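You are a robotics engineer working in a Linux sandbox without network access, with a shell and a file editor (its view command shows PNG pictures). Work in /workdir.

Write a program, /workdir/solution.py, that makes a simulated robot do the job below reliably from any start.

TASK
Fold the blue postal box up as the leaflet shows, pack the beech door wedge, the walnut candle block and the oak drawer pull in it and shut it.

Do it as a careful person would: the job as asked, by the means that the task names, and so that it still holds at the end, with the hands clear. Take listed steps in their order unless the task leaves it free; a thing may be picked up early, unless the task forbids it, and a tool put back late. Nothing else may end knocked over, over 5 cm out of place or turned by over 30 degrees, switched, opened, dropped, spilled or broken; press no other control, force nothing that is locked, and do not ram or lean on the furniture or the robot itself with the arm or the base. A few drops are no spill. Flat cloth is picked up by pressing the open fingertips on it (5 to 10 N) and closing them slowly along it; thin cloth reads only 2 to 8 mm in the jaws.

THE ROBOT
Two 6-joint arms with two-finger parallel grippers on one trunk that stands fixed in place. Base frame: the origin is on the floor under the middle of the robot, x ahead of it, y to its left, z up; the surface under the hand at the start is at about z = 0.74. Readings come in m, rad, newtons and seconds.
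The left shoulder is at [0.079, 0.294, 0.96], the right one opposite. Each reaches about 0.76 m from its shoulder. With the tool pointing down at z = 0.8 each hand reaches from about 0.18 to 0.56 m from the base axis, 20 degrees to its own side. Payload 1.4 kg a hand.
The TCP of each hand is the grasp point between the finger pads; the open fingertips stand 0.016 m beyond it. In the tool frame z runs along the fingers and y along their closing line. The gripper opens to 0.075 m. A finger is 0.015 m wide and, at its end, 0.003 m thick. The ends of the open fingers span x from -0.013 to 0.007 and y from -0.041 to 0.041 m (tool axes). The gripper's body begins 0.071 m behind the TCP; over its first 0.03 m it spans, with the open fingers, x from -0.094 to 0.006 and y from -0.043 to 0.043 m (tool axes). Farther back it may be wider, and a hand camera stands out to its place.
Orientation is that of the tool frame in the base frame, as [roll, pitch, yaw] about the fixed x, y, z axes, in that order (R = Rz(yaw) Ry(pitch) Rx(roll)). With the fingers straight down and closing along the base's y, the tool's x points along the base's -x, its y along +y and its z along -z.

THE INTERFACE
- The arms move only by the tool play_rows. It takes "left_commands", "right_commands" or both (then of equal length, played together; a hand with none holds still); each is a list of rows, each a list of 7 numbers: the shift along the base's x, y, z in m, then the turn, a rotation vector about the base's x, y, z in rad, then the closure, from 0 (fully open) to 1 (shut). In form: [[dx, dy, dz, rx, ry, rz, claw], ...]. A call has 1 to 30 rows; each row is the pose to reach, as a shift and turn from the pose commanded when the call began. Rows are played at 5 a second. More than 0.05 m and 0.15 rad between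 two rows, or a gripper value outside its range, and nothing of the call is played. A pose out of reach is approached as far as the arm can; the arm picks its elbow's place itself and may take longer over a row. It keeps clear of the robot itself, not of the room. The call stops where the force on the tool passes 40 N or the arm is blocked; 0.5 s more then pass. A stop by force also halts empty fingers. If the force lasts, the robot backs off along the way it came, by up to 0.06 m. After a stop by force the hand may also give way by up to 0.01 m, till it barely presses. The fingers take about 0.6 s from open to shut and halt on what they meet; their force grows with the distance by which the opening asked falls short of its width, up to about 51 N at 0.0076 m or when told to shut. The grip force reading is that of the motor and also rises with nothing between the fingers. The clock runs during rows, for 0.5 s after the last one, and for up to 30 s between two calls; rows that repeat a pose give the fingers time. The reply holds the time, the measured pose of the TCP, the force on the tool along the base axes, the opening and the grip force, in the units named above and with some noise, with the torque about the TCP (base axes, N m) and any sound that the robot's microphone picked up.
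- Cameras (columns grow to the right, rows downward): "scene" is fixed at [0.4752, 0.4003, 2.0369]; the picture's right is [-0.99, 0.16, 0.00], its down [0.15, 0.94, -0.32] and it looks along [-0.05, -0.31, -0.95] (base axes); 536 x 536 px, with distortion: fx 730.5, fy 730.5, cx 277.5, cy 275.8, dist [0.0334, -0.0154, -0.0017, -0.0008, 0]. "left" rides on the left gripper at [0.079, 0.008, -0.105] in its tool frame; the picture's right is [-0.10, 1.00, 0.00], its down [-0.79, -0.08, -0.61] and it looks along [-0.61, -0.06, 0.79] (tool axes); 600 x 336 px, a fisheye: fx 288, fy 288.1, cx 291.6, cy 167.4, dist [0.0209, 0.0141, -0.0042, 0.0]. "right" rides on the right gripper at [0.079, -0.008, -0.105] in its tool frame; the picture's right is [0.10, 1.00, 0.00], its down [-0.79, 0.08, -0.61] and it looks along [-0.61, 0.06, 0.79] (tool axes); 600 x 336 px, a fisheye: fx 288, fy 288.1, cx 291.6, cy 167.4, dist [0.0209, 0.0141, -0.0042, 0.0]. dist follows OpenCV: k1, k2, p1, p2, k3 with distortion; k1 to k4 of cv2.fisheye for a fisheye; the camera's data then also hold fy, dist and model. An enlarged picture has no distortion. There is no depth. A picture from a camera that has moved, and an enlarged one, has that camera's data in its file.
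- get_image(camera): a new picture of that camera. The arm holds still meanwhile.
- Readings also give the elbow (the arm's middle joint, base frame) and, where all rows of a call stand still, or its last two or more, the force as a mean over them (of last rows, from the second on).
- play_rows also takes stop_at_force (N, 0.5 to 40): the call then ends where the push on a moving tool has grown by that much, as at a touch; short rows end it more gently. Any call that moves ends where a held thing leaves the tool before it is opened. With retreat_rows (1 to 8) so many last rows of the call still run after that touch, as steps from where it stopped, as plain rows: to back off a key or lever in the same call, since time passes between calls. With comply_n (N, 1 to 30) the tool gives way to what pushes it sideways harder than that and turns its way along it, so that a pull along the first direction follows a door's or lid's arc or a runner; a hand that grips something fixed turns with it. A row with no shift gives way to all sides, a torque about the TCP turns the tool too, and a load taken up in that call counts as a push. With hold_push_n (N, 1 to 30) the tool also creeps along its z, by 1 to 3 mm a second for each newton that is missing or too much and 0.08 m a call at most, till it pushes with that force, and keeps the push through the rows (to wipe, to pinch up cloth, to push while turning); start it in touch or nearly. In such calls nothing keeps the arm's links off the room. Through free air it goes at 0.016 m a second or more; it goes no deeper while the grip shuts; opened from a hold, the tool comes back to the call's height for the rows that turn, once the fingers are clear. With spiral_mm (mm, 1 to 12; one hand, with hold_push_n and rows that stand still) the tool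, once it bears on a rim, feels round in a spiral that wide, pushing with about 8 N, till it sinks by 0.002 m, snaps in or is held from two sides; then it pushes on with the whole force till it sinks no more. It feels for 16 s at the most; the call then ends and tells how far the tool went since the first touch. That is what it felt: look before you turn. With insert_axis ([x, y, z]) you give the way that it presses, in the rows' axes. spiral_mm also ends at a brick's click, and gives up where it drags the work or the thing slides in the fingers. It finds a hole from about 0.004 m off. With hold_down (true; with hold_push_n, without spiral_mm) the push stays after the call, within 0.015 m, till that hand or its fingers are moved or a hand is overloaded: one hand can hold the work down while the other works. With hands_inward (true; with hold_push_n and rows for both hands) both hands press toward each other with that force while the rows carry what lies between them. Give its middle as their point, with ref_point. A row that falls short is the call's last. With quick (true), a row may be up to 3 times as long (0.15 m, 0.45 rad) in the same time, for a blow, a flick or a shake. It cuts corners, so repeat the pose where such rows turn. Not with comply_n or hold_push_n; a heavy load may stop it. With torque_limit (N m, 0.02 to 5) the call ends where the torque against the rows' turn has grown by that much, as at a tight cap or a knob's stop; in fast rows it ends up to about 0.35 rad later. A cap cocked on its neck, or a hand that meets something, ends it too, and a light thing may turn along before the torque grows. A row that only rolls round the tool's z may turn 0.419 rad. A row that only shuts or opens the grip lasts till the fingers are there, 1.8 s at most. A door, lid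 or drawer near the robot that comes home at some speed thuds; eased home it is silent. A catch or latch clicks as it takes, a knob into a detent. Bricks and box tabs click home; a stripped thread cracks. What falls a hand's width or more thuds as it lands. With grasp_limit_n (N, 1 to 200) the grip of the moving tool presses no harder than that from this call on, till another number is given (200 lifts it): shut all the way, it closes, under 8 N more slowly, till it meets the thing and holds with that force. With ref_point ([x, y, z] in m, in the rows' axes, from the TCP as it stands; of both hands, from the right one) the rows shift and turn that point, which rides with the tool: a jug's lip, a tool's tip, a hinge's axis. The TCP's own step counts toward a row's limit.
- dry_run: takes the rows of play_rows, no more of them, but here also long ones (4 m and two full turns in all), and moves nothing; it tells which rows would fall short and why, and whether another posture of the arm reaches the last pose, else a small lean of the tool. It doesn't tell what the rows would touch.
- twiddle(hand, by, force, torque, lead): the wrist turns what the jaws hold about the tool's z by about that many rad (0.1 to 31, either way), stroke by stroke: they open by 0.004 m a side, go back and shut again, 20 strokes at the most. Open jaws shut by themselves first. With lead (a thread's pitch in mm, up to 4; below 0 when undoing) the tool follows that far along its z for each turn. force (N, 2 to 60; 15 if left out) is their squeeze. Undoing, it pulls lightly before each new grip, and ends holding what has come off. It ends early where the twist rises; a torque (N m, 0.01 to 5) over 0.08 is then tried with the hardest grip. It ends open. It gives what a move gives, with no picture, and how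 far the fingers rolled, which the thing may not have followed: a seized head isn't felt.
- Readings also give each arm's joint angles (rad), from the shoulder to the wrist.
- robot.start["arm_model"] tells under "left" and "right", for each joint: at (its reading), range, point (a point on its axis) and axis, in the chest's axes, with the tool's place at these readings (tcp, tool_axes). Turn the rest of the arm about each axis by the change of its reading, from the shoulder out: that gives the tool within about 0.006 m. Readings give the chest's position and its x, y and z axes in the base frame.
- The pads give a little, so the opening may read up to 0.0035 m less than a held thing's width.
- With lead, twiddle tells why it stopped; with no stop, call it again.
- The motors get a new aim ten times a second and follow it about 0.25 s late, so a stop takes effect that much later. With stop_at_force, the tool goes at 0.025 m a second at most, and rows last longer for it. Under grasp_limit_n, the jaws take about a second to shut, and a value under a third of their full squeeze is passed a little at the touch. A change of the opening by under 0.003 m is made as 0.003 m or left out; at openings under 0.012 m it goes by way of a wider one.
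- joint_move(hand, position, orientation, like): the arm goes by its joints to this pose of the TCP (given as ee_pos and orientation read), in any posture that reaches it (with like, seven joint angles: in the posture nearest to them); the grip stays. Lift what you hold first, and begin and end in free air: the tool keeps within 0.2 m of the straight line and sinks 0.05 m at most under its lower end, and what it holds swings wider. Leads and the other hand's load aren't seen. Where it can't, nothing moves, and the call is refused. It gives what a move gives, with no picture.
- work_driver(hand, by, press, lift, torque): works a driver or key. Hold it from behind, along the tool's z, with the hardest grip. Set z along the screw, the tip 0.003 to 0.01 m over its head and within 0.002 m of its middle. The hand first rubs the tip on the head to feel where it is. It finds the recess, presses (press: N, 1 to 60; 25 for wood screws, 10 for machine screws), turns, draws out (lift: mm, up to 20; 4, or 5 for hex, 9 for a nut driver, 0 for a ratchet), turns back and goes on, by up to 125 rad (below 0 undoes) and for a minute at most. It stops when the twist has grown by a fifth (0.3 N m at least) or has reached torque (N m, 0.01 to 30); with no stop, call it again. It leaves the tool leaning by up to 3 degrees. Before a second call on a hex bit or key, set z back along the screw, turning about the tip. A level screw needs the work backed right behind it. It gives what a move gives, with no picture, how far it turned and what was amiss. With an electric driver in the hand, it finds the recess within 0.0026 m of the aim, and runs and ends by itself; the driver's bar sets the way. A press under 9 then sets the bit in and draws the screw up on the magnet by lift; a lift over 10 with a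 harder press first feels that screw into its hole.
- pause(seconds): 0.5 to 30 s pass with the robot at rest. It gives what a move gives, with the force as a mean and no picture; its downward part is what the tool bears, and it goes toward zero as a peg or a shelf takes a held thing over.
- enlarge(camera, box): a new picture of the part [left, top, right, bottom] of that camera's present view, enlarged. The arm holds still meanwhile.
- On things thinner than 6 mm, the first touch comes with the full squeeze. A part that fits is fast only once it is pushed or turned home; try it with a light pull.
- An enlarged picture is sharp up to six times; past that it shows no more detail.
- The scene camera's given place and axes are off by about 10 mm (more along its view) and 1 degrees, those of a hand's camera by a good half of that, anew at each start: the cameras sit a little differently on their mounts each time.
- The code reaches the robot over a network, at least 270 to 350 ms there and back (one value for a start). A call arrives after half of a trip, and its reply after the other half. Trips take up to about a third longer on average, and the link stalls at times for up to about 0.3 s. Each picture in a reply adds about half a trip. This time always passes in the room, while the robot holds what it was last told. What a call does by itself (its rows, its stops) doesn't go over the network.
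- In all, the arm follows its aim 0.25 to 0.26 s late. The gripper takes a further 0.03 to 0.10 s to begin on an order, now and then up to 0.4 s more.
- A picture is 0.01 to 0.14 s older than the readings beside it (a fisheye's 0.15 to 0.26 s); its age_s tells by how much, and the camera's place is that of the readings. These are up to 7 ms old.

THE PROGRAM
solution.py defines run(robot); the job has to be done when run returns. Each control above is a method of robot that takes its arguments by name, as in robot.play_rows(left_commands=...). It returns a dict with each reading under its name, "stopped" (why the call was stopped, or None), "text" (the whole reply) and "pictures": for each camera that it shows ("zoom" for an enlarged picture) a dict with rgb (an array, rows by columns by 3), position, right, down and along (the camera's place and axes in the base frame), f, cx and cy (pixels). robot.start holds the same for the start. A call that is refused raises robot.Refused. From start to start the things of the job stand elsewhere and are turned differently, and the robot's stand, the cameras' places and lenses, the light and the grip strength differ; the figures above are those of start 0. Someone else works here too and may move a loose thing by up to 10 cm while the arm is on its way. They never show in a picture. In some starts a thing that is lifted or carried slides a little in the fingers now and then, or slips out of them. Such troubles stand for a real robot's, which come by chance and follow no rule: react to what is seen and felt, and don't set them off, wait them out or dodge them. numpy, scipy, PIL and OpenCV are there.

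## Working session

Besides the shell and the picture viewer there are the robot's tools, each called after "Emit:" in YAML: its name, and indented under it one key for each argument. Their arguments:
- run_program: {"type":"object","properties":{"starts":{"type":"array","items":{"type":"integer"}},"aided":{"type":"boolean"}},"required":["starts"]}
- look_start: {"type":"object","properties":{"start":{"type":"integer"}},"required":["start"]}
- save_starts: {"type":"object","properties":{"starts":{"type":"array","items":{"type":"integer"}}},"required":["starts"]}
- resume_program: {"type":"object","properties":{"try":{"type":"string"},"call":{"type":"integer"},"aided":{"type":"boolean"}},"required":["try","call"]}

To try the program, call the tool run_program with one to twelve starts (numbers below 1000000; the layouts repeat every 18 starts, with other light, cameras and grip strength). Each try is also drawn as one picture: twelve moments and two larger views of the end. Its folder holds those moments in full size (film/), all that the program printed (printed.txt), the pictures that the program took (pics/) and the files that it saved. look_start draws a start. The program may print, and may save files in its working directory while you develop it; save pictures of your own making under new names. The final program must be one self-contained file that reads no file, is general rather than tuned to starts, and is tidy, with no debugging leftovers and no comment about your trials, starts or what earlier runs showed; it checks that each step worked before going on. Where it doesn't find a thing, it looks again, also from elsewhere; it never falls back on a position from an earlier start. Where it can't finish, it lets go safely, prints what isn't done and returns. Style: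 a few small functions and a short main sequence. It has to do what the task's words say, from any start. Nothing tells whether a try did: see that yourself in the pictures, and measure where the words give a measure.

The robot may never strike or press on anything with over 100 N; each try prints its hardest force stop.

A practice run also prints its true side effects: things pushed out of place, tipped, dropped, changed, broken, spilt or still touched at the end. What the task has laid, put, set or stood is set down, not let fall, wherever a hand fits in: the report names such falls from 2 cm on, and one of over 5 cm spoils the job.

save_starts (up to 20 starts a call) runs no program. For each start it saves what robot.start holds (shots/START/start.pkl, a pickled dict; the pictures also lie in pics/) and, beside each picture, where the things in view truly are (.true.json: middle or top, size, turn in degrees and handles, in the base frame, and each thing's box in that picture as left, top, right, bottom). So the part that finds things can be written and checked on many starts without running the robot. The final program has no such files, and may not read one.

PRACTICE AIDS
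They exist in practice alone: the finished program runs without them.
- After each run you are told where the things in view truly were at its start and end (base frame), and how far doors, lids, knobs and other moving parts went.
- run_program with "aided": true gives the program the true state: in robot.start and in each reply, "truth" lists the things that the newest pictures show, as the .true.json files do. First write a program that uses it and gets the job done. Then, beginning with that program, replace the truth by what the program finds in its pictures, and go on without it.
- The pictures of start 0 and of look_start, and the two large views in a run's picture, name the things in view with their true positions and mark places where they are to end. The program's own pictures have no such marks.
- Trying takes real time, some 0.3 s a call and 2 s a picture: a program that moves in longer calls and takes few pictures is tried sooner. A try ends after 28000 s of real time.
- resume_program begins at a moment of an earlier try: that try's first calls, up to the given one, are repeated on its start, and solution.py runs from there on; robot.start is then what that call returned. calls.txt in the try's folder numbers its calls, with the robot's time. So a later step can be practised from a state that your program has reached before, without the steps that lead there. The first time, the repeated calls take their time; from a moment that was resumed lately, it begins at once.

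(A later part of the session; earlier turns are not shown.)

```bash
cd /workdir; cat src/l_pack.py src/m_lid.py src/n_main.py
```

```text
# ---------------------------------------------------------------- packing

GRIP_AT = {"beech": (-0.015, -0.032, 0.005), "walnut": (0, 0.012, -0.012), "oak": (0, 0.028, -0.028)}
TOPS = {"beech": [(-0.03, 0, 0.026), (0, 0, 0.019), (0.03, 0, 0.011)], "walnut": [(0, 0, 0.025)],
        "oak": [(0, 0, 0.028), (0.028, 0, 0.028), (-0.028, 0, 0.028)]}
SLOTS = {"oak": (-0.051, -0.002), "beech": (0.044, -0.002), "walnut": (-0.006, 0.035)}      # in the box, or mirrored
ROOM = np.array([[-0.07, -0.062], [0.07, 0.074]])       # the part of the floor that the wings and the flap leave free
Carry = namedtuple("Carry", "room arm grip mirror slot")


def item_turns(name):
    return np.arange(0, 2 * np.pi, np.pi / 2 if name == "walnut" else np.pi)


def item_grips(name):
    """Poses of the fingertips in an item's frame, and what speaks against each."""
    grips, costs = [], []
    for yaw, along, pitch, roll in product(item_turns(name), GRIP_AT[name], rad(np.arange(-50, 51, 10)), rad([0, 10, -10])):
        R = about(2, yaw) @ about(0, roll) @ about(1, pitch) @ upright(0.0)
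        at = along * (heading(yaw) if name == "walnut" else X) + R[:, 2] * [0.012, 0.012, 0]
        grips.append(pose(R, at + (0.004 + corner_drop(R) + 0.02 * abs(roll)) * Z))
        costs.append(0.006 * pitch ** 2 + 0.03 * abs(roll) + 0.1 * abs(along - GRIP_AT[name][0]))
    return np.array(grips), np.array(costs)


def jaws_for(bench, name):
    """The opening with which the fingers go down beside an item: narrower in the box."""
    return min(SIZES[name][1] + (0.012 if in_box(bench, bench.items[name]) else 0.026), JAW)


def in_box(bench, T):
    return (np.abs(apply(inv(bench.box.T), T[:3, 3])[:2]) < 0.085).all()


def best_carry(bench, name, box):
    """The arm, the grip and the item's place in a box that leave the most room."""
    T, (grips, costs) = bench.items[name], item_grips(name)
    contents = [grown(item_block(other, box.T @ at), -0.006) for other, at in bench.packed.items()]
    things, panels, best = bench.things(name) + contents, box.blocks(), Carry(-1, None, None, None, None)
    for arm in bench.hands.arms:
        def room(poses, width):
            return elbow_room(arm, np.array(poses), width, 0 * Z, things, panels)[3].min(0)
        picking = np.minimum(room([raised(T @ grips, height) for height in (0, 0.05, 0.08)], jaws_for(bench, name)), 0.01)
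        able = np.argsort(costs - picking)[:120]
        for mirror, yaw in product(bench.mirrors, item_turns(name)):
            slot = pose(about(2, yaw + np.pi / 2), [mirror * SLOTS[name][0], SLOTS[name][1], CARD])
            down = box.T @ slot @ grips[able]
            score = np.minimum(picking[able], room([down, raised(down, 0.07)], SIZES[name][1] + 0.008)) - costs[able]
            if score.max() > best.room:
                best = Carry(score.max(), arm, grips[able[score.argmax()]], mirror, slot)
    return best


def refit(bench, name, arm=None):
    """Finds an item more exactly near its known place, also as a hand sees it; tells whether it is there."""
    T = bench.items[name]
    views = [bench.hand_view(arm)] if arm else []
    views.append(bench.scene_view(apply(T, 2 * item_corners(name))))
    T, matches = fit_item([past_walls(view, bench.box, T[:3, 3]) for view in views], name, place_of(T), [0.018, 0.018, 0.3])
    log("refit", name, (place_of(T) - place_of(bench.items[name])) * [1e3, 1e3, 57], np.round(matches, 2))
    if max(matches) > 0.45:
        bench.items[name] = raised(T, CARD * in_box(bench, T))
    return max(matches) > 0.45


def lies_in_box(bench, name, view):
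    """Looks for an item all over the box's floor."""
    box = bench.box
    close = past_walls(closer(bench, view, apply(box.T, box.corners(["floor", "side+", "side-"]))), box, box.T[:3, 3])
    T, (match,) = fit_item([close], name, place_of(box.T), [0.078, 0.078, np.pi], bench.contents())
    log("in box", name, match)
    if match > 0.55 and in_box(bench, T):
        bench.items[name] = raised(T, CARD)
    return name in bench.items


def lookouts(bench):
    """Views of the table, one after the other: the scene camera's, then those of the hands from above."""
    bench.stand_by()
    bench.look()
    yield bench.scene_view()
    for arm, yaw in product(bench.hands.arms, (np.pi, 0.0)):
        T = pose(leaning(yaw, np.pi, 0.4), [0.48, 0.5 * arm.foot[1], TABLE + 0.22])
        bench.travel({arm: T, bench.hands.other(arm): standby(bench.hands.other(arm))})
        yield bench.hand_view(arm)


def find_item(bench, name, arm):
    """Looks for an item where it was, and else in the box and over the whole table."""
    if name in bench.items and refit(bench, name, arm):
        return
    bench.items.pop(name, None)
    if not any(lies_in_box(bench, name, view) or spot(bench, name, view) for view in lookouts(bench)):
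        raise Failed(f"the {name} piece isn't to be seen")


def still_there(bench, name, arm):
    """Whether a close look shows an item just about where it was thought to be."""
    before = bench.items[name]
    return refit(bench, name, arm) and np.abs(place_of(inv(before) @ bench.items[name]) * [1, 1, 0.05]).max() < 0.008


def holds_item(arm):
    return arm.width > 0.012


def pick_up(bench, name, carry):
    """Takes an item from where a close look shows it; tells whether the hand has it."""
    hands, arm, before = bench.hands, carry.arm, bench.items[name]
    bench.travel({arm: raised(before @ carry.grip, 0.06), hands.other(arm): standby(hands.other(arm))}, {arm: jaws_for(bench, name)})
    if not still_there(bench, name, arm):
        return False
    T = bench.items[name] @ carry.grip
    hands.line(arm, [raised(T, 0.035), raised(T, 0.01), T], 0.07)
    hands.grip(arm, 0, grasp_limit_n=35)
    hands.line(arm, [raised(T, 0.08)], 0.1)
    log("  held", arm.width * 1e3)
    return holds_item(arm)


def set_down(bench, arm, T):
    """Lowers what the hand holds till it stands, and lets go."""
    hands = bench.hands
    hands.line(arm, [raised(T, 0.034)], 0.08)
    hands.settle(arm, raised(T, 0.034), 0.0015, 2)
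    hands.line(arm, [raised(T, 0.004), raised(T, -0.004)], 0.05)
    hands.grip(arm, arm.width + 0.011, grasp_limit_n=200)
    hands.line(arm, [raised(T, 0.07)], 0.1)


def put_in(bench, name, carry):
    """Carries the item in the hand to its place in the box."""
    arm, came_from = carry.arm, bench.items.pop(name)
    ends = np.outer([-1, 1], X) * (SIZES[name][0] / 2 - 0.015) + 0.014 * Z
    arm.load = np.c_[apply(inv(carry.grip), np.linspace(*ends, 4)), np.full(4, 0.02)]
    try:
        bench.travel({arm: raised(bench.box.T @ carry.slot @ carry.grip, 0.07)})
        bench.look(arm)
        if holds_item(arm):
            set_down(bench, arm, bench.box.T @ carry.slot @ carry.grip)
            bench.items[name], bench.mirrors = bench.box.T @ carry.slot, [carry.mirror]
    except Failed:
        bench.travel({arm: raised(came_from @ carry.grip, 0.08)})
        set_down(bench, arm, came_from @ carry.grip)
        raise
    finally:
        arm.load = Arm.load


def draw_near(bench, name):
    """Presses a fingertip on an item that lies too far off, and slides it nearer."""
    hands, T = bench.hands, bench.items[name]
    things, panels = bench.things(name), bench.box.blocks()
    shifts = np.array([far * heading(way) for far in (0.04, 0.08, 0.12, 0.16, 0.2) for way in rad(np.arange(90, 271, 15))])
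    ways = apply(T, item_corners(name)) + np.multiply.outer(np.linspace(0, 1, 7), shifts)[:, :, None]
    clear = gaps((ways, 0), things + panels).min(-1)
    free = (clear >= np.minimum(clear[0], np.linspace(0, 0.03, 7)[:, None]) - 0.001).all(0) & (inside(bench.table, ways[-1]).min(-1) > 0)
    far = np.min([np.linalg.norm((T[:3, 3] + shifts - arm.foot)[:, :2], axis=1) for arm in hands.arms], 0)
    shift = shifts[np.argmin(np.maximum(far, 0.48) + 0.1 * np.linalg.norm(shifts, axis=1) + ~free)]
    R = leaning(*rad(list(product(range(0, 360, 20), range(120, 241, 15), (20, 35, 45, 52, 58, 63)))).T)
    downs = pose(R[:, None], apply(T, TOPS[name]) + corner_drop(R)[:, None, None] * Z).reshape(-1, 4, 4)
    rooms = np.array([elbow_room(arm, np.stack([raised(downs, 0.04), downs, pose(p=shift) @ downs]), 0, -5 * Z, things, panels)[3].min(0)
                      for arm in hands.arms])
    side, best = np.unravel_index((np.minimum(rooms, 0.01) - 0.005 * downs[:, 2, 2] - 0.002 * bench.rng.random(rooms.shape)).argmax(), rooms.shape)
    log("draw", name, shift, rooms[side, best], np.round(downs[best, :3, 2], 2))
    if rooms[side, best] < -0.006:
        raise Failed(f"the {name} piece is out of reach")
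    arm, down = hands.arms[side], downs[best]
    bench.travel({arm: raised(down, 0.04), hands.other(arm): standby(hands.other(arm))}, {arm: 0})
    if still_there(bench, name, arm):
        down = bench.items[name] @ inv(T) @ down
        hands.line(arm, [raised(down, 0.006), down, down, down], 0.06, push=np.outer([0, -1, -4, -5], Z))
        hands.line(arm, [down, pose(p=shift) @ down], 0.06, push=2 * unit(shift) - 5 * Z)
        hands.line(arm, [arm.tip(), raised(arm.tip(), 0.06)], 0.1)
        bench.items[name] = pose(p=shift) @ bench.items[name]


def make_reachable(bench, name, room):
    """Slides the box to where a hand can take an item to it, or else draws the item nearer."""
    places, costs, stops = bench.places()
    for k in np.argsort(costs + 0.004 * bench.rng.random(len(costs)))[:200:8]:
        if best_carry(bench, name, Box(places[k], bench.box.angles)).room > max(room + 0.003, -0.002):
            return slide(bench, stops[k])
    draw_near(bench, name)


def pack(name, bench):
    """Puts an item in the box; if it slips on the way or comes to lie badly, it is taken anew."""
    arm = None
    for _ in range(8):
        find_item(bench, name, arm)
        T = inv(bench.box.T) @ bench.items[name]
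        corners = apply(T, item_corners(name))[:, :2]
        if (corners > ROOM[0]).all() and (corners < ROOM[1]).all():
            bench.packed[name] = T
            del bench.items[name]
            return
        carry = best_carry(bench, name, bench.box)
        log("carry", name, carry.room, carry.arm.side, carry.mirror, np.round(carry.grip[:3, 3] * 1e3), np.round(carry.grip[:3, 2], 2))
        arm = carry.arm
        if carry.room < -0.005:
            make_reachable(bench, name, carry.room)
        elif pick_up(bench, name, carry):
            put_in(bench, name, carry)
    raise Failed(f"the {name} piece doesn't get into the box")


# ---------------------------------------------------------------- the back wall and the lid

SHUT = {"back": rad(88), "lid": rad(93), "flap": rad(86), "wing+": rad(92), "wing-": rad(92)}


class Closer:
    """The hand that takes the lid over, leaning back; places are those of its front finger, from the back wall's crease."""

    def __init__(self, yaw, pitch, along):
        self.R, self.along, self.cost = leaning(yaw, 0, rad(31)) @ about(1, pitch), along, abs(pitch) / 150 + abs(along) / 30

    def stroke(self, box, points, widths=0, pushes=(0, 0, 0)):
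        return stroke(box.crease("back"), self.R, np.array(points) + self.along * Y + corner_drop(self.R) * Z, widths, pushes, 0.07, -X)

    def lifting(self, box, angles, width, back=0, pull=0):
        """The jaws stand astride the flap and take the lid's end up."""
        angles, back = np.broadcast_arrays(np.atleast_1d(angles), back)
        R = about(1, -0.6 * angles) @ self.R
        points = arc(0.204, angles, self.along) - R[:, :, 2] * (0.018 + back[:, None])
        return stroke(box.crease("back"), R, points, width, arc(pull, angles + 0.6), 0.08)

    def freeing(self, box):
        return self.lifting(box, rad(32), 0.036, [0, 0, 0, 0.045])

    def raising(self, box):
        """From behind the lid's end to the back wall, which it pushes upright."""
        points = np.array([[235, 0, 75], [200, 0, 70], [150, 0, 110], [95, 0, 150], [45, 0, 150], [20, 0, 100], [3, 0, 45], [3, 0, 45]]) / 1e3
        return self.stroke(box, points, 0, np.outer([0, 0, 1, 1, 1.5, 2.5, 4, 4], -X))

    def leaving(self, box):
        return self.stroke(box, np.array([[30, 0, 70], [80, 0, 120], [150, 0, 140], [175, 0, 165]]) / 1e3)

    def pushing(self, box, angles, offset=0):
        """Behind the lid, with the back wall and the lid together bent so far."""
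        angles = np.atleast_1d(angles)
        r = np.interp(angles, rad([45, 75, 100, 135, 145, 180]), [0.158, 0.138, 0.135, 0.074, 0.061, 0.058])
        points = arc(0.051, np.minimum(angles, np.pi / 2)) + arc(r, angles) + arc(0.004, angles - np.pi / 2)
        return self.stroke(box, points - np.outer(np.interp(angles, rad([45, 75]), [0.018, 0]), Z) + offset,
                           np.interp(angles, rad([100, 135]), [0, 0.073]), arc(np.interp(angles, rad([110, 135]), [1.5, 0]), angles + np.pi / 2))

    def on_lid(self, box, x, z, pushes=(0, 0, 0)):
        """The front finger is on the lid, and the other one behind the back wall."""
        return self.stroke(box, [x, 0, z], 0.073, pushes)


CLOSERS = [Closer(*how) for how in product((np.pi / 2, -np.pi / 2), rad([0, 15, -15, 30, -30]), (0, 0.03, -0.03))]


def back_task(box):
    holds = presses([[u, v, CARD] for v in (0.02, -0.01) for u in (0, 0.025, -0.025)])
    start = box.angles["back"]
    return Task([Work([c.lifting(box, start, 0.036, 0.05), c.lifting(box, [start, rad(35), rad(68)], 0.02), c.freeing(box),
                       c.raising(box), c.leaving(box)], holds, -HOLD * Z, c.cost, c) for c in CLOSERS], family("back"), [{"back": a} for a in rad([30, 60, 90])], 0.003)


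def raise_back(bench):
    """Takes the lid's end up by the flap, then pushes the back wall upright."""
    plan = bench.plan(back_task(bench.box))
    arm, closer = plan.arm, plan.work.how
    bench.begin(plan)
    box, start = bench.box, bench.box.angles["back"]
    bench.expect("back", rad(32), rad(-2), rad(50))
    bench.do(arm, closer.lifting(box, start, 0.036, [0.025, 0]), hold=HOLD)
    bench.hands.grip(arm, 0)
    bench.do(arm, closer.lifting(box, np.linspace(start, rad(68), 8)[1:], 0, pull=2), hold=HOLD)
    bench.do(arm, closer.lifting(box, rad([60, 50, 40, 32]), 0), hold=HOLD)
    bench.do(arm, closer.freeing(box), hold=HOLD)
    bench.look(arm)
    if bench.box.angles["back"] < rad(22):
        raise Failed("the back wall doesn't come up")
    bench.expect("back", rad(40), rad(20), rad(60))
    bench.do(arm, closer.raising(bench.box), hold=HOLD)
    bench.do(arm, closer.leaving(bench.box), hold=HOLD)
    bench.end(plan)


def tucking(box, R, along, x, z, push=0):
    """The upper finger of the hand that leans out over the front wall, in the frame of that wall's crease."""
    return stroke(box.crease("front"), R, np.array([x, along, z]) + corner_drop(R) * Z, 0.01, -push * X, 0.08, -X)


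def shut_task(box):
    turns = [leaning(yaw, 0, lean) @ about(1, pitch) for lean, pitch, yaw in product(rad([40, 32]), rad([0, 15, -15, 30, -30]), rad([90, -90]))]
    holds = np.array([tucking(box, R, along, -0.006, 0.0535).poses[0] for along in (0, 0.025, -0.025) for R in turns])
    return Task([Work([c.pushing(box, box.angles["back"] + box.angles["lid"], [0.04, 0, 0]), c.pushing(box, rad([75, 100, 120, 135, 156, 180]))],
                      holds, -HOLD * Z, c.cost, c) for c in CLOSERS],
                family("back"), [{"back": a, "lid": b} for a, b in rad([[60, 0], [90, 0], [90, 22], [90, 45]])], 0.003)


def lower_lid(bench, plan, tuck):
    """Takes the lid over till the flap hangs just before the front wall; gives how much higher the hand has to aim."""
    box, arm, closer, tucker = bench.box, plan.arm, plan.work.how, bench.hands.other(plan.arm)
    start = box.angles["back"] + box.angles["lid"]
    for angles in np.array_split(np.linspace(start, rad(135), 10), 4):
        bench.do(arm, closer.pushing(box, angles), hold=HOLD)
    offset = np.zeros(3)
    for k, point in enumerate(np.array([[-47, 0, 96], [-48, 0, 86], [-50, 0, 81.5]]) / 1e3):
        if k == 1:
            bench.do(tucker, chain(tuck(-0.006, 0.0535), tuck(-0.003, 0.06), tuck(0.03, 0.075), tuck(0.045, 0.095)))
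        bench.do(arm, closer.on_lid(box, *(point + offset)[::2]), hold=HOLD * (k == 0))
        offset += 0.7 * (point - bench.place(arm, "back", -1)) * [1, 0, 1]
    return offset[2]


def tuck_flap(bench, plan, tuck, offset):
    """One hand pushes the flap in behind the front wall, while the other one presses the lid down."""
    box, arm, closer, tucker = bench.box, plan.arm, plan.work.how, bench.hands.other(plan.arm)
    for x, z, push in ((0.01, 0.093, 1), (-0.005, 0.085, 3), (-0.013, 0.083, 3.5), (-0.014, 0.083, 4)):
        bench.do_both({tucker: tuck(x, z, push), arm: closer.on_lid(box, -0.061, 0.0815 + offset, -X)})
        offset += 0.6 * (0.0815 - bench.place(arm, "back", -1)[2])
    for low, z, press in ((0.072, 0.077, 1), (0.061, 0.072, 2), (0.061, 0.066, 5), (0.061, 0.063, 8), (0.061, 0.063, 11)):
        bench.do_both({tucker: tuck(-0.013, low, 4), arm: closer.on_lid(box, -0.061, z + offset, -X - press * Z)})
        if bench.place(arm, "back", -1)[2] < 0.066:
            break
    bench.do_both({tucker: tuck(0.01, 0.08), arm: closer.on_lid(box, -0.059, 0.063 + offset, -X - press * Z)})
    bench.do(tucker, tuck(0.04, 0.11))
    bench.do(arm, closer.on_lid(box, -0.059, 0.054, -14 * Z))
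    bench.hands.wait(5)
    bench.do(arm, chain(closer.on_lid(box, -0.055, 0.065), closer.on_lid(box, -0.02, 0.13)))


def shut_lid(bench):
    plan = bench.plan(shut_task(bench.box))
    bench.begin(plan, 0.01)
    hold = inv(bench.box.crease("front")) @ plan.hold
    tuck = partial(tucking, bench.box, hold[:3, :3], hold[1, 3])
    bench.guesses = [SHUT] + [{"back": a, "lid": b} for a in rad(np.arange(40, 68, 2)) for b in rad(np.arange(30, 60, 2.5))]
    tuck_flap(bench, plan, tuck, lower_lid(bench, plan, tuck))
    bench.box = bench.box.folded({name: SHUT[name] for name in ("back", "lid")})
    bench.look(bench.hands.other(plan.arm))
    if bench.box.angles["back"] + bench.box.angles["lid"] < rad(172):
        raise Failed("the lid doesn't stay shut")


# ---------------------------------------------------------------- the job

STEPS = [("finding the things", calibrate),
         ("folding the side walls up", lambda bench: fold_each(bench, ["side+", "side-"], nip_task, nip_up)),
         ("folding the ears in", lambda bench: fold_each(bench, [name for name in NAMES if kind(name) == "ear"], ear_task, fold_ear)),
         ("folding the front wall up", raise_front),
         ("rolling the inner wall in", roll_front),
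         ("folding the wings and the flap up", lambda bench: fold_each(bench, ["wing+", "wing-", "flap"], nip_task, nip_up)),
         ("folding the back wall up", raise_back),
         ("packing the drawer pull", partial(pack, "oak")),
         ("packing the door wedge", partial(pack, "beech")),
         ("packing the candle block", partial(pack, "walnut")),
         ("shutting the lid", shut_lid)]


def attempt(bench, step, tries=4):
    """Does a step; where it goes wrong, lets go, looks again and starts it over. Tells whether it got done."""
    for k in range(tries):
        bench.whim = 0.012 if k else 0.001
        try:
            if k:
                bench.let_go()
            if k and step is not calibrate:
                bench.look()
            step(bench)
            return True
        except (Failed, bench.hands.robot.Refused) as trouble:
            print(trouble)
    return False


def run(robot):
    bench = Bench(robot)
    left = list(dropwhile(lambda step: attempt(bench, step[1]), STEPS))
    with suppress(Failed, robot.Refused):
        bench.let_go()
    print("Not done: " + ", ".join(what for what, _ in left) if left else "The box is folded, packed and shut.")
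```

```bash
cd /workdir; cat src/dev.py; cat my/r.sh my/p.sh my/g.sh
```

```text
# ---------------------------------------------------------------- DEV
import pickle, time, os, traceback
np.set_printoptions(precision=3, suppress=True, linewidth=220)
_DEV = dict(calls=0, t=0.0, truth={}, last=None, G=None, seen=set(), help=True, dump=True, notes=True, t0=time.time())
def log(*a):
    line = f"[{_DEV['calls']} {_DEV['t']:.0f}s] " + " ".join(f"{x:.3f}" if isinstance(x, float) else str(x) for x in a)
    with open("log.txt", "a") as f: f.write(line + "\n")
_NAMES = {'right side':'side+','left side':'side-','right front ear':'front ear+','left front ear':'front ear-','right back ear':'back ear+','left back ear':'back ear-',
 'front wall':'front','wall top':'rim','inner wall':'inner','back wall':'back','lid':'lid','lid flap':'flap','right lid wing':'wing+','left lid wing':'wing-'}
class Spy:
    def __init__(s, robot):
        s.r = robot; s.start = robot.start; s.Refused = robot.Refused; s.note(robot.start)
    def note(s, r):
        _DEV['t'] = r.get('t', _DEV['t']); _DEV['last'] = {k: v for k, v in r.items() if k != 'pictures'}
        _DEV['seen'] = set()
        for t in r.get('truth') or []:
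            n = t['name'].replace('blue postal box ', ''); n = _NAMES.get(n, n); _DEV['truth'][n] = t; _DEV['seen'].add(n)
    def __getattr__(s, n):
        def f(**k):
            if _DEV['t'] - _DEV.get('step_t', 0) > 520: raise RuntimeError('dev cap')
            try: r = getattr(s.r, n)(**k)
            except s.Refused as e: _DEV['calls'] += 1; log('REFUSED', n, e); raise
            _DEV['calls'] += 1; s.note(r)
            ex = [l for l in r['text'].split('\n') if not l.startswith(('left', 'right', 't:', 'taken', 'chest', 'stops so')) or 'short' in l]
            if any(ex) and n not in ('enlarge', 'get_image'): log('TEXT', ex)
            if n == 'joint_move': log('joint_move', k['hand'])
            return r
        return f
def tr(*names):
    T = _DEV['truth']; b = T.get('blue postal box')
    if not b: return ''
    now = {n: round(T[n]['now']) for n in PANELS if n in T}; now['box'] = (*np.round(np.array(b['centre'][:2])*1e3).astype(int).tolist(), b['yaw'], b['tilt'])
    old = _DEV.get('told', {}) if not names else {}; _DEV['told'] = now
    return " ".join(f"{n.replace(' ear','E')}={v}{'' if n in _DEV['seen'] or n == 'box' else '?'}" for n, v in now.items() if v != old.get(n, 0))
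def true_box():
    T = _DEV['truth']; b = T['blue postal box']
    ang = {n: rad(T[n]['now']) for n in PANELS if n in T}
    x0 = np.r_[b['centre'][:2], rad(b['yaw'])]
    m = Box(np.eye(4), ang); P = [np.zeros(2)]; Q = [b['centre'][:2]]
    for n in PANELS:
        if n in T and n in _DEV['seen'] and 'pivot' in T[n] and n[:4] != 'wing' and 'ear' not in n and abs(m.crease(n)[2,3]) < .003:
            P.append(m.crease(n)[:2, 3]); Q.append(T[n]['pivot'][:2])
    P = np.c_[np.array(P), np.zeros(len(P))]
    x = least_squares(lambda x: np.r_[(apply(flat_pose(*x), P)[:, :2] - Q).ravel(), (x[2]-x0[2])*.05], x0).x
    return Box(flat_pose(*x), ang)
def true_items():
    G = np.eye(4) if _DEV['G'] is None else _DEV['G']
    return {n.split()[0]: G @ flat_pose(*t['centre'][:2], rad(t['yaw'])) for n, t in _DEV['truth'].items() if n.split()[0] in SIZES}
def keep(name, B):
    r = B.hands.robot; B.hands.robot = None
    pickle.dump((_DEV, B, {c: r.start['pictures'][c] for c in r.start['pictures']}), open(f"ck_{name}.pkl", "wb")); B.hands.robot = r
    log("CHECKPOINT", name, "call", _DEV['calls'], 'real %.0f' % (time.time() - _DEV['t0']), tr(1))
class _U(pickle.Unpickler):
    def find_class(s, m, n):
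        return globals()[n] if n in globals() and isinstance(globals()[n], type) and not m.startswith(('numpy', 'scipy')) else super().find_class(m, n)
def load(path, robot):
    d, B, pics = _U(open(path, "rb")).load(); _DEV.update({k: v for k, v in d.items() if k not in ('help', 'dump', 'notes', 't0')})
    for a in B.hands.arms: a.error = np.vstack([a.error, np.zeros((6 - len(a.error), 6))])
    B.hands.robot = Spy(robot); B.hands.robot.start = dict(robot.start, pictures=pics)
    return B
def publish():
    import sys, types
    m = types.ModuleType(Arm.__module__); m.__dict__.update(globals()); sys.modules[Arm.__module__] = m
def describe(plan):
    if plan.arm is None: return ''
    d=lambda T: "p%s cam %.0f lean %.0f to %.0f" % (np.round(T[:3,3]*1e3), np.degrees(azimuth(T[:3,0])), np.degrees(np.arccos(-T[2,2])), np.degrees(azimuth(-T[:3,2])))
    return plan.arm.side + ' ' + d(plan.work.strokes[0].poses[0]) + ('' if plan.hold is None else ' HOLD ' + d(plan.hold))
def _note(B, arm, s):
    p = apply(inv(B.box.T), arm.tip()[:3, 3])
    F = inv(B.box.T) @ arm.tip(arm.q - .12 * (arm.aim - arm.q), arm.way)
    if _DEV['notes']: log('  at', np.round(p*1e3).astype(int), 'off', np.round((p - s.poses[-1][:3, 3])*1e3).astype(int), 'flex', np.round((F[:3, 3] - s.poses[-1][:3, 3])*1e3).astype(int),
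        np.round(np.degrees(turn_of(F[:3, :3] @ s.poses[-1][:3, :3].T))).astype(int), 'F', np.round(arm.force @ B.box.T[:3, :3]).astype(int), 'w%.0f' % (arm.width*1e3), tr())
_do, _both, _look, _track, _fit_item, _slide, _calibrate = Bench.do, Bench.do_both, Bench.look, track, fit_item, slide, calibrate
def do_(B, arm, s, **k):
    r = _do(B, arm, s, **k); _note(B, arm, s); return r
def both_(B, strokes):
    _both(B, strokes)
    for arm, s in strokes.items(): _note(B, arm, s)
def raw(v): return (v.picture, v.T, v.doubt)
def truth_now():
    if 'blue postal box' not in _DEV['truth'] or _DEV['G'] is None: return None
    b = true_box(); return Box(_DEV['G'] @ b.T, b.angles)
def track(views, box, guesses):
    t = time.process_time(); r = _track(views, box, guesses)
    _DEV['tracked'] = ([raw(v) for v in views], box, guesses, r, time.process_time() - t); return r
def look_(B, arm=None):
    _DEV['seen_any'] = set(); prior = B.box
    try: moved = _look(B, arm)
    finally:
        T = truth_now(); views, box, guesses, (got, share), secs = _DEV.pop('tracked')
        if _DEV['dump']: pickle.dump((views, box, guesses, T, _DEV['seen'], got, share), open('look_%04d.pkl' % _DEV['calls'], 'wb'))
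    if T is None:
        log('look share %.2f moved %.0f' % (share, moved*1e3), ' '.join('%s=%.0f' % (n.replace(' ear','E'), np.degrees(a)) for n, a in B.box.angles.items() if abs(a - _DEV.get('shown', {}).get(n, 0)) > rad(2))); _DEV['shown'] = dict(B.box.angles)
        return moved
    e = place_of(inv(T.T) @ B.box.T); bad = {n: np.degrees(B.box.angles[n] - T.angles[n]) for n in NAMES[1:] if n in _DEV['seen']}
    far = np.abs(e * [1, 1, .1]).max() > .005 or any(abs(v) > (20 if n in ('rim', 'inner') else 8) for n, v in bad.items())
    log('LOOK' if far else 'look', 'share %.2f %.1fs moved %.0f err %.1f %.1f %.1f' % (share, secs, moved*1e3, e[0]*1e3, e[1]*1e3, np.degrees(e[2])),
        ' '.join('%s%+.0f' % (n.replace(' ear','E')+':', v) for n, v in bad.items() if abs(v) > (8 if n in ('rim', 'inner') else 2.5)), '|', tr())
    if far and _DEV['help']:
        B.box = Box(T.T, B.box.angles | {n: T.angles[n] for n in bad})
        moved = np.abs(apply(inv(prior.T) @ T.T, prior.corners()) - prior.corners()).max()
    return moved
def fit_item(views, name, middle, span, taken=()):
    r = _fit_item(views, name, middle, span, taken); T = true_items().get(name)
    if _DEV['G'] is not None and (len(views) > 1 or views[0].picture['f'] > 1000):
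        if _DEV['dump']: pickle.dump(([raw(v) for v in views], name, middle, span, taken, T, r), open('item_%04d.pkl' % _DEV['calls'], 'wb'))
        if T is not None: log('   item err', name, np.round(place_of(inv(T) @ r[0]) * [1e3, 1e3, 57.3]), [(t['centre'][2], t.get('tilt')) for n, t in _DEV['truth'].items() if n.startswith(name)])
    return r
_fit_arms = fit_arms
def fit_arms(tours, blank):
    if _DEV['dump']: pickle.dump((tours, blank), open('tours_%04d.pkl' % _DEV['calls'], 'wb'))
    return _fit_arms(tours, blank)
def slide(B, goal):
    log('SLIDE from', place_of(B.box.T) * [1, 1, 57.3], 'to', place_of(goal) * [1, 1, 57.3]); _DEV['slides'] = _DEV.get('slides', 0) + 1
    _slide(B, goal); log('slid', place_of(inv(goal) @ B.box.T) * [1e3, 1e3, 57.3])
Bench.do, Bench.do_both, Bench.look = do_, both_, look_
_print = print
def print(*a): log('PRINT', *a)
def steps(B, first, last=99):
    for k, (what, step) in list(enumerate(STEPS))[first:last + 1]:
        log('STEP', k, what); _DEV['step_t'] = _DEV['t']
        if not attempt(B, step): log('FAILED', what); return False
        if k == 0 and 'blue postal box' in _DEV['truth']:
            _DEV['G'] = B.box.T @ inv(true_box().T); log('G', place_of(inv(true_box().T) @ B.box.T) * [1e3, 1e3, 57.3], {n: np.round(place_of(inv(true_items().get(n, T)) @ T) * [1e3, 1e3, 57.3]) for n, T in B.items.items()})
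        keep(str(k), B)
    if last > 10: B.let_go(); B.hands.picture('scene'); log('DONE', tr(1))
    return True
def auto(robot, more=99, last=99):
    import glob, re
    if robot.start['t'] < 1: return steps(Bench(Spy(robot)), 0, min(more - 1, last))
    for f in sorted(glob.glob('/workdir/runs/*/log.txt'))[::-1]:
        for t, k in re.findall(r' (\d+)s\] CHECKPOINT (\d+)', open(f).read()):
            if abs(int(t) - robot.start['t']) < 3:
                path = f.replace('log.txt', 'ck_%s.pkl' % k); B = _U(open(path, 'rb')).load()[1]
                if all(np.abs(np.array(robot.start[a.side + '_joint angles'])[JOINTS] - a.q).max() < .01 for a in B.hands.arms):
                    B = load(path, robot); log('RESUMED', path); return steps(B, int(k) + 1, min(int(k) + more, last))
    log('no checkpoint')
def run(robot):
    publish()
    try: main(robot)
    except Exception: log(traceback.format_exc()); _print(traceback.format_exc()[-400:])
def why(arm, T, width, push, things, panels):
    q, margin = arm.solve(T); aim = q + arm.strain(q, push)
    balls, aimed = arm_balls(arm, q, width), arm_balls(arm, aim, width)
    lim = np.minimum(q - arm.range[:, 0], arm.range[:, 1] - q)
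    parts = dict(joint=(np.minimum.reduce([margin, arm.margin(aim), 2.25 - q[..., 2]]) - .03) / 10, card=np.minimum(gaps(balls, panels), over_table(balls))[..., TIPS:].min(-1) + .004,
        things=gaps(balls, things).min(-1) - .008, chest=gaps(aimed, [CHEST]).min(-1) - .008, give=(0.135 - np.linalg.norm(aimed[0][..., 0, :] - balls[0][..., 0, :], axis=-1)) / 2)
    k = min(parts, key=lambda k: parts[k].min()); i = parts[k].argmin()
    return '%s %.0f@%d%s' % (k, parts[k].min() * 1e3, i, ' j%d' % (lim[i].argmin() + 1 if lim[i].min() < .2 else 0) if k == 'joint' else '')
def whys(B, task, T=None, top=6):
    box = Box(B.box.T if T is None else T, B.box.angles); poses, widths, pushes = joined(task.works); out = []
    for arm in B.hands.arms:
        for k, w in enumerate(task.works):
            out.append((why(arm, box.T @ poses[k], widths[k], wrench(pushes[k], box.T[:3, :3]), B.things(), box.blocks(set(PANELS) - set(task.moving))), arm.side[0], k))
    return sorted(out, key=lambda o: -float(o[0].split()[1].split('@')[0]))[:top]
#!/bin/bash
# usage: r.sh run step [nlines] [skip] : terse log of a step
awk -v k="STEP $2" -v n=${3:-30} -v s=${4:-0} 'index($0,k){f=1} f && !/route|joint_move| bend |STEP/{if(++c>s) print; if(c>=n) exit}' /workdir/runs/$1/log.txt | sed -e 's/np.float64//g; s/array//g; s/  */ /g; s/\[ /[/g; s/ [0-9]*s\]/]/; s/\.0, 0)/)/; s/flex \[[^]]*\] \[[^]]*\] //; s/the force on the tool passed its limit at/force/; s/(the readings.*//; s/share //; s/frontE/fE/g; s/backE/bE/g; s/ HOLD.*//' | cut -c1-${5:-120}
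#!/bin/bash
# usage: p.sh dir from to [width] [exclude]
awk -v a=$2 -v b=$3 '{c=substr($1,2)+0} c>=a && c<=b' /workdir/runs/$1/log.txt | grep -Ev "${5:-route|joint_move}" | sed -e 's/np.float64//g; s/array//g; s/  */ /g; s/\[ /[/g; s/ [0-9]*s\]/]/; s/\.0, 0)/)/; s/the force on the tool passed its limit at/force/; s/(the readings.*//; s/share //' | cut -c1-${4:-170}
#!/bin/bash
# usage: g.sh nruns pattern [width] [tail]
for d in $(ls -d /workdir/runs/* | sort | tail -$1); do echo "== $(basename $d)"; grep -E "$2" $d/log.txt | sed -e 's/np.float64//g; s/array//g; s/  */ /g; s/\[ /[/g' | cut -c1-${3:-200} | tail -${4:-60}; done
```

```bash
cd /workdir; my/r.sh 062_start2 4 75 0 150
```

```text
[221] plan ['front'] 0.017 left p[-0. -206. 91.] cam -0 lean 15 to -0
[224] look 0.69 0.1s moved 1 err -0.6 0.1 -0.1 | 
[226] at [3 -95 90] off [3 2 -1] F [7 -7 0] w46 front=82 rim=31 inner=6
[227] at [3 -76 79] off [3 10 -5] F [6 -9 3] w49 front=93 rim=39 inner=9 fE+=108 fE-=102
[228] at [3 -71 65] off [3 7 -1] F [6 -5 5] w49 rim=59 inner=12 side-=81 fE-=108
[229] at [2 -71 58] off [2 7 7] F [1 1 12] w49 front=92 rim=60 inner=22 side+=83 fE+=109 side-=83 fE-=110
[230] at [3 -69 55] off [3 9 14] F [3 2 13] w49 rim=58 inner=30 side+=84 side-=84
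[231] at [3 -70 53] off [3 11 19] F [3 1 15] w49 rim=59 inner=33
[232] at [2 -70 52] off [2 12 23] F [3 1 18] w49 inner=34 side+=85 side-=85
[233] at [3 -70 50] off [3 13 25] F [3 1 20] w49 front=91 inner=37 side+=86 side-=86 fE-=109
[234] at [3 -71 49] off [3 12 24] F [4 -1 20] w49 inner=39 fE+=108
[235] at [3 -70 48] off [3 13 23] F [2 1 18] w49 inner=41 side+=87 side-=87
[236] at [3 -70 47] off [3 12 22] F [3 0 18] w49 inner=43 side-=88
[237] at [0 -80 92] off [0 2 -1] F [1 1 -4] w69 front=52 rim=43 inner=21 side+=81 fE+=88 fE-=88
[239] look 0.58 2.0s moved 2 err -1.6 -0.9 -0.5 rim:-17 fE-:+3 | 
[242] look 0.58 0.1s moved 1 err -0.3 -1.1 -0.4 rim:-17 fE-:+3 | side-=82
[242] PRINT the inner wall's tabs don't click home
[248] look 0.78 0.1s moved 2 err -1.9 -0.7 -0.3 | 
[248] plan ['front'] 0.011 left p[-0. -154. 120.] cam -0 lean 15 to -0
[251] look 0.54 0.1s moved 1 err -2.6 -0.9 -0.4 rim:-10 inner:+16 fE+:+4 fE-:+6 | 
[253] at [-3 -70 74] off [-3 4 3] F [6 -7 1] w45 front=80 rim=54 inner=24
[254] at [-2 -67 54] off [-2 5 -3] F [-2 0 6] w50 front=81 rim=62 inner=40 side+=84 fE+=94 side-=84 fE-=89
[255] at [-2 -66 43] off [-2 9 -2] F [0 2 6] w51 front=82 rim=72 inner=43 side+=89 fE+=92 side-=88
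[256] at [-2 -69 38] off [-2 6 4] F [1 2 7] w29 front=88 rim=87 fE+=90 side-=89 fE-=90
[258] at [-3 -74 37] off [-3 4 10] F [-3 3 10] w14 front=90 rim=91 inner=69 fE+=91 side-=90 fE-=91
[259] at [-2 -74 35] off [-2 4 24] F [4 -1 23] w14 rim=90 inner=70 side-=89
[260] at [-2 -74 35] off [-2 4 24] F [3 -1 18] w14 rim=91 fE+=90 fE-=90
[261] at [-5 -72 13] off [-5 6 2] F [-1 1 6] w18 front=89 rim=80 inner=86
[262] at [-2 -79 93] off [-2 2 0] F [2 0 -4] w70 front=52 rim=50 inner=44 side+=81 fE+=89 fE-=89 box=(433, -1, -173)
[264] look 0.56 1.8s moved 2 err -0.4 1.0 -0.1 fE+:+3 fE-:+6 | 
[267] look 0.57 0.1s moved 1 err -0.3 0.1 -0.0 fE+:+3 fE-:+6 | side-=82
[267] PRINT the inner wall's tabs don't click home
[273] look 0.82 0.1s moved 1 err -1.1 -0.3 -0.1 | 
[273] plan ['front'] 0.008 left p[0. -90. 112.] cam -0 lean 0 to -180
[276] look 0.47 0.1s moved 1 err -0.0 -0.7 -0.0 fE+:+4 fE-:+7 | 
[278] at [0 -56 51] off [0 7 3] F [-8 1 -2] w46 front=91 rim=45 back=1 side+=82 fE+=96 fE-=95 box=(433, -1, -173.0, 1)
[279] at [-2 -64 38] off [-2 1 5] F [0 0 9] w41 rim=38 inner=70 back=0 fE+=94 side-=83 box=(433, -1, -173)
[280] TEXT ['stopped in row 4 (left hand): the held thing left the tool; the commanded pose is now the measured one']
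[280] at [-3 -66 37] off [-3 2 9] F [-1 -1 1] w32 rim=42 inner=81 side+=84 fE+=93 side-=84 fE-=93
[281] at [-3 -69 34] off [-3 3 13] F [6 -5 8] w27 front=89 rim=50 inner=87 side+=85 fE+=91 side-=85 fE-=91
[283] at [-1 -76 30] off [-1 2 4] F [7 -8 3] w12 front=90 rim=72 inner=100 back=1 side+=88 fE+=90 side-=88 fE-=90 box=(433, -1, -173.0, 1)
[284] at [-1 -77 27] off [-1 1 17] F [-2 -2 20] w11 rim=70 inner=102 back=0 fE+=91 fE-=91 box=(433, -1, -173)
[285] at [1 -77 1] off [1 1 -9] F [-3 0 5] w13 inner=105 fE+=90 fE-=90
[286] at [1 -78 2] off [1 0 -8] F [-3 0 4] w16 inner=106
[287] at [0 -82 93] off [0 -1 1] F [1 0 -4] w70 front=52 rim=50 inner=61 side+=82 fE+=87 fE-=88
[291] look 0.37 2.8s moved 2 err 1.5 -0.9 -0.1 fE+:+6 fE-:+7 | 
[294] look 0.46 0.1s moved 0 err 1.7 -1.3 -0.1 fE+:+6 fE-:+8 | side-=82
[294] PRINT the inner wall's tabs don't click home
[301] look 0.82 0.1s moved 3 err -1.5 -0.6 -0.2 | 
[301] plan ['front'] 0.015 left p[0. -90. 113.] cam -0 lean 15 to -0
[304] look 0.55 0.1s moved 1 err -0.5 -1.8 -0.2 fE+:+6 fE-:+8 | 
[306] at [1 -57 52] off [1 6 3] F [-6 1 -2] w46 front=90 rim=42 inner=55 back=1 fE+=94 fE-=94 box=(433, -1, -173.0, 1)
[307] at [-2 -66 42] off [-2 2 10] F [6 -5 9] w32 front=91 rim=34 inner=82 back=0 side+=83 fE+=93 side-=83 fE-=93 box=(433, -1, -173)
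[308] at [-2 -67 38] off [-2 3 13] F [6 -5 11] w30 rim=36 inner=89 side+=84 side-=84
[309] TEXT ['stopped in row 3 (left hand): the held thing left the tool; the commanded pose is now the measured one']
[309] at [-3 -71 26] off [-3 2 7] F [-3 3 0] w25 front=88 rim=60 inner=91 side+=87 fE+=89 side-=87 fE-=89
[311] at [0 -77 27] off [0 1 0] F [3 -3 0] w9 front=90 rim=70 inner=110 side+=88 fE+=90 side-=88 bE-=82 fE-=90 box=(432, -1, -172)
[312] at [1 -77 25] off [1 1 14] F [-3 1 16] w9 bE+=89
[313] at [6 -78 10] off [6 0 -1] F [-2 1 2] w12 inner=109
[314] at [4 -77 11] off [4 1 0] F [-1 0 0] w15 inner=105
[315] at [3 -79 102] off [3 3 9] F [0 0 -4] w70 front=52 rim=49 inner=64 side+=83 fE+=88 fE-=88
[318] look 0.55 1.5s moved 4 err 0.8 -0.8 -0.1 inner:-8 fE+:+6 fE-:+8 | 
[321] look 0.57 0.1s moved 1 err -0.4 -0.6 -0.0 inner:-8 fE+:+7 fE-:+8 | 
[321] PRINT the inner wall's tabs don't click home
[321] FAILED rolling the inner wall in
```

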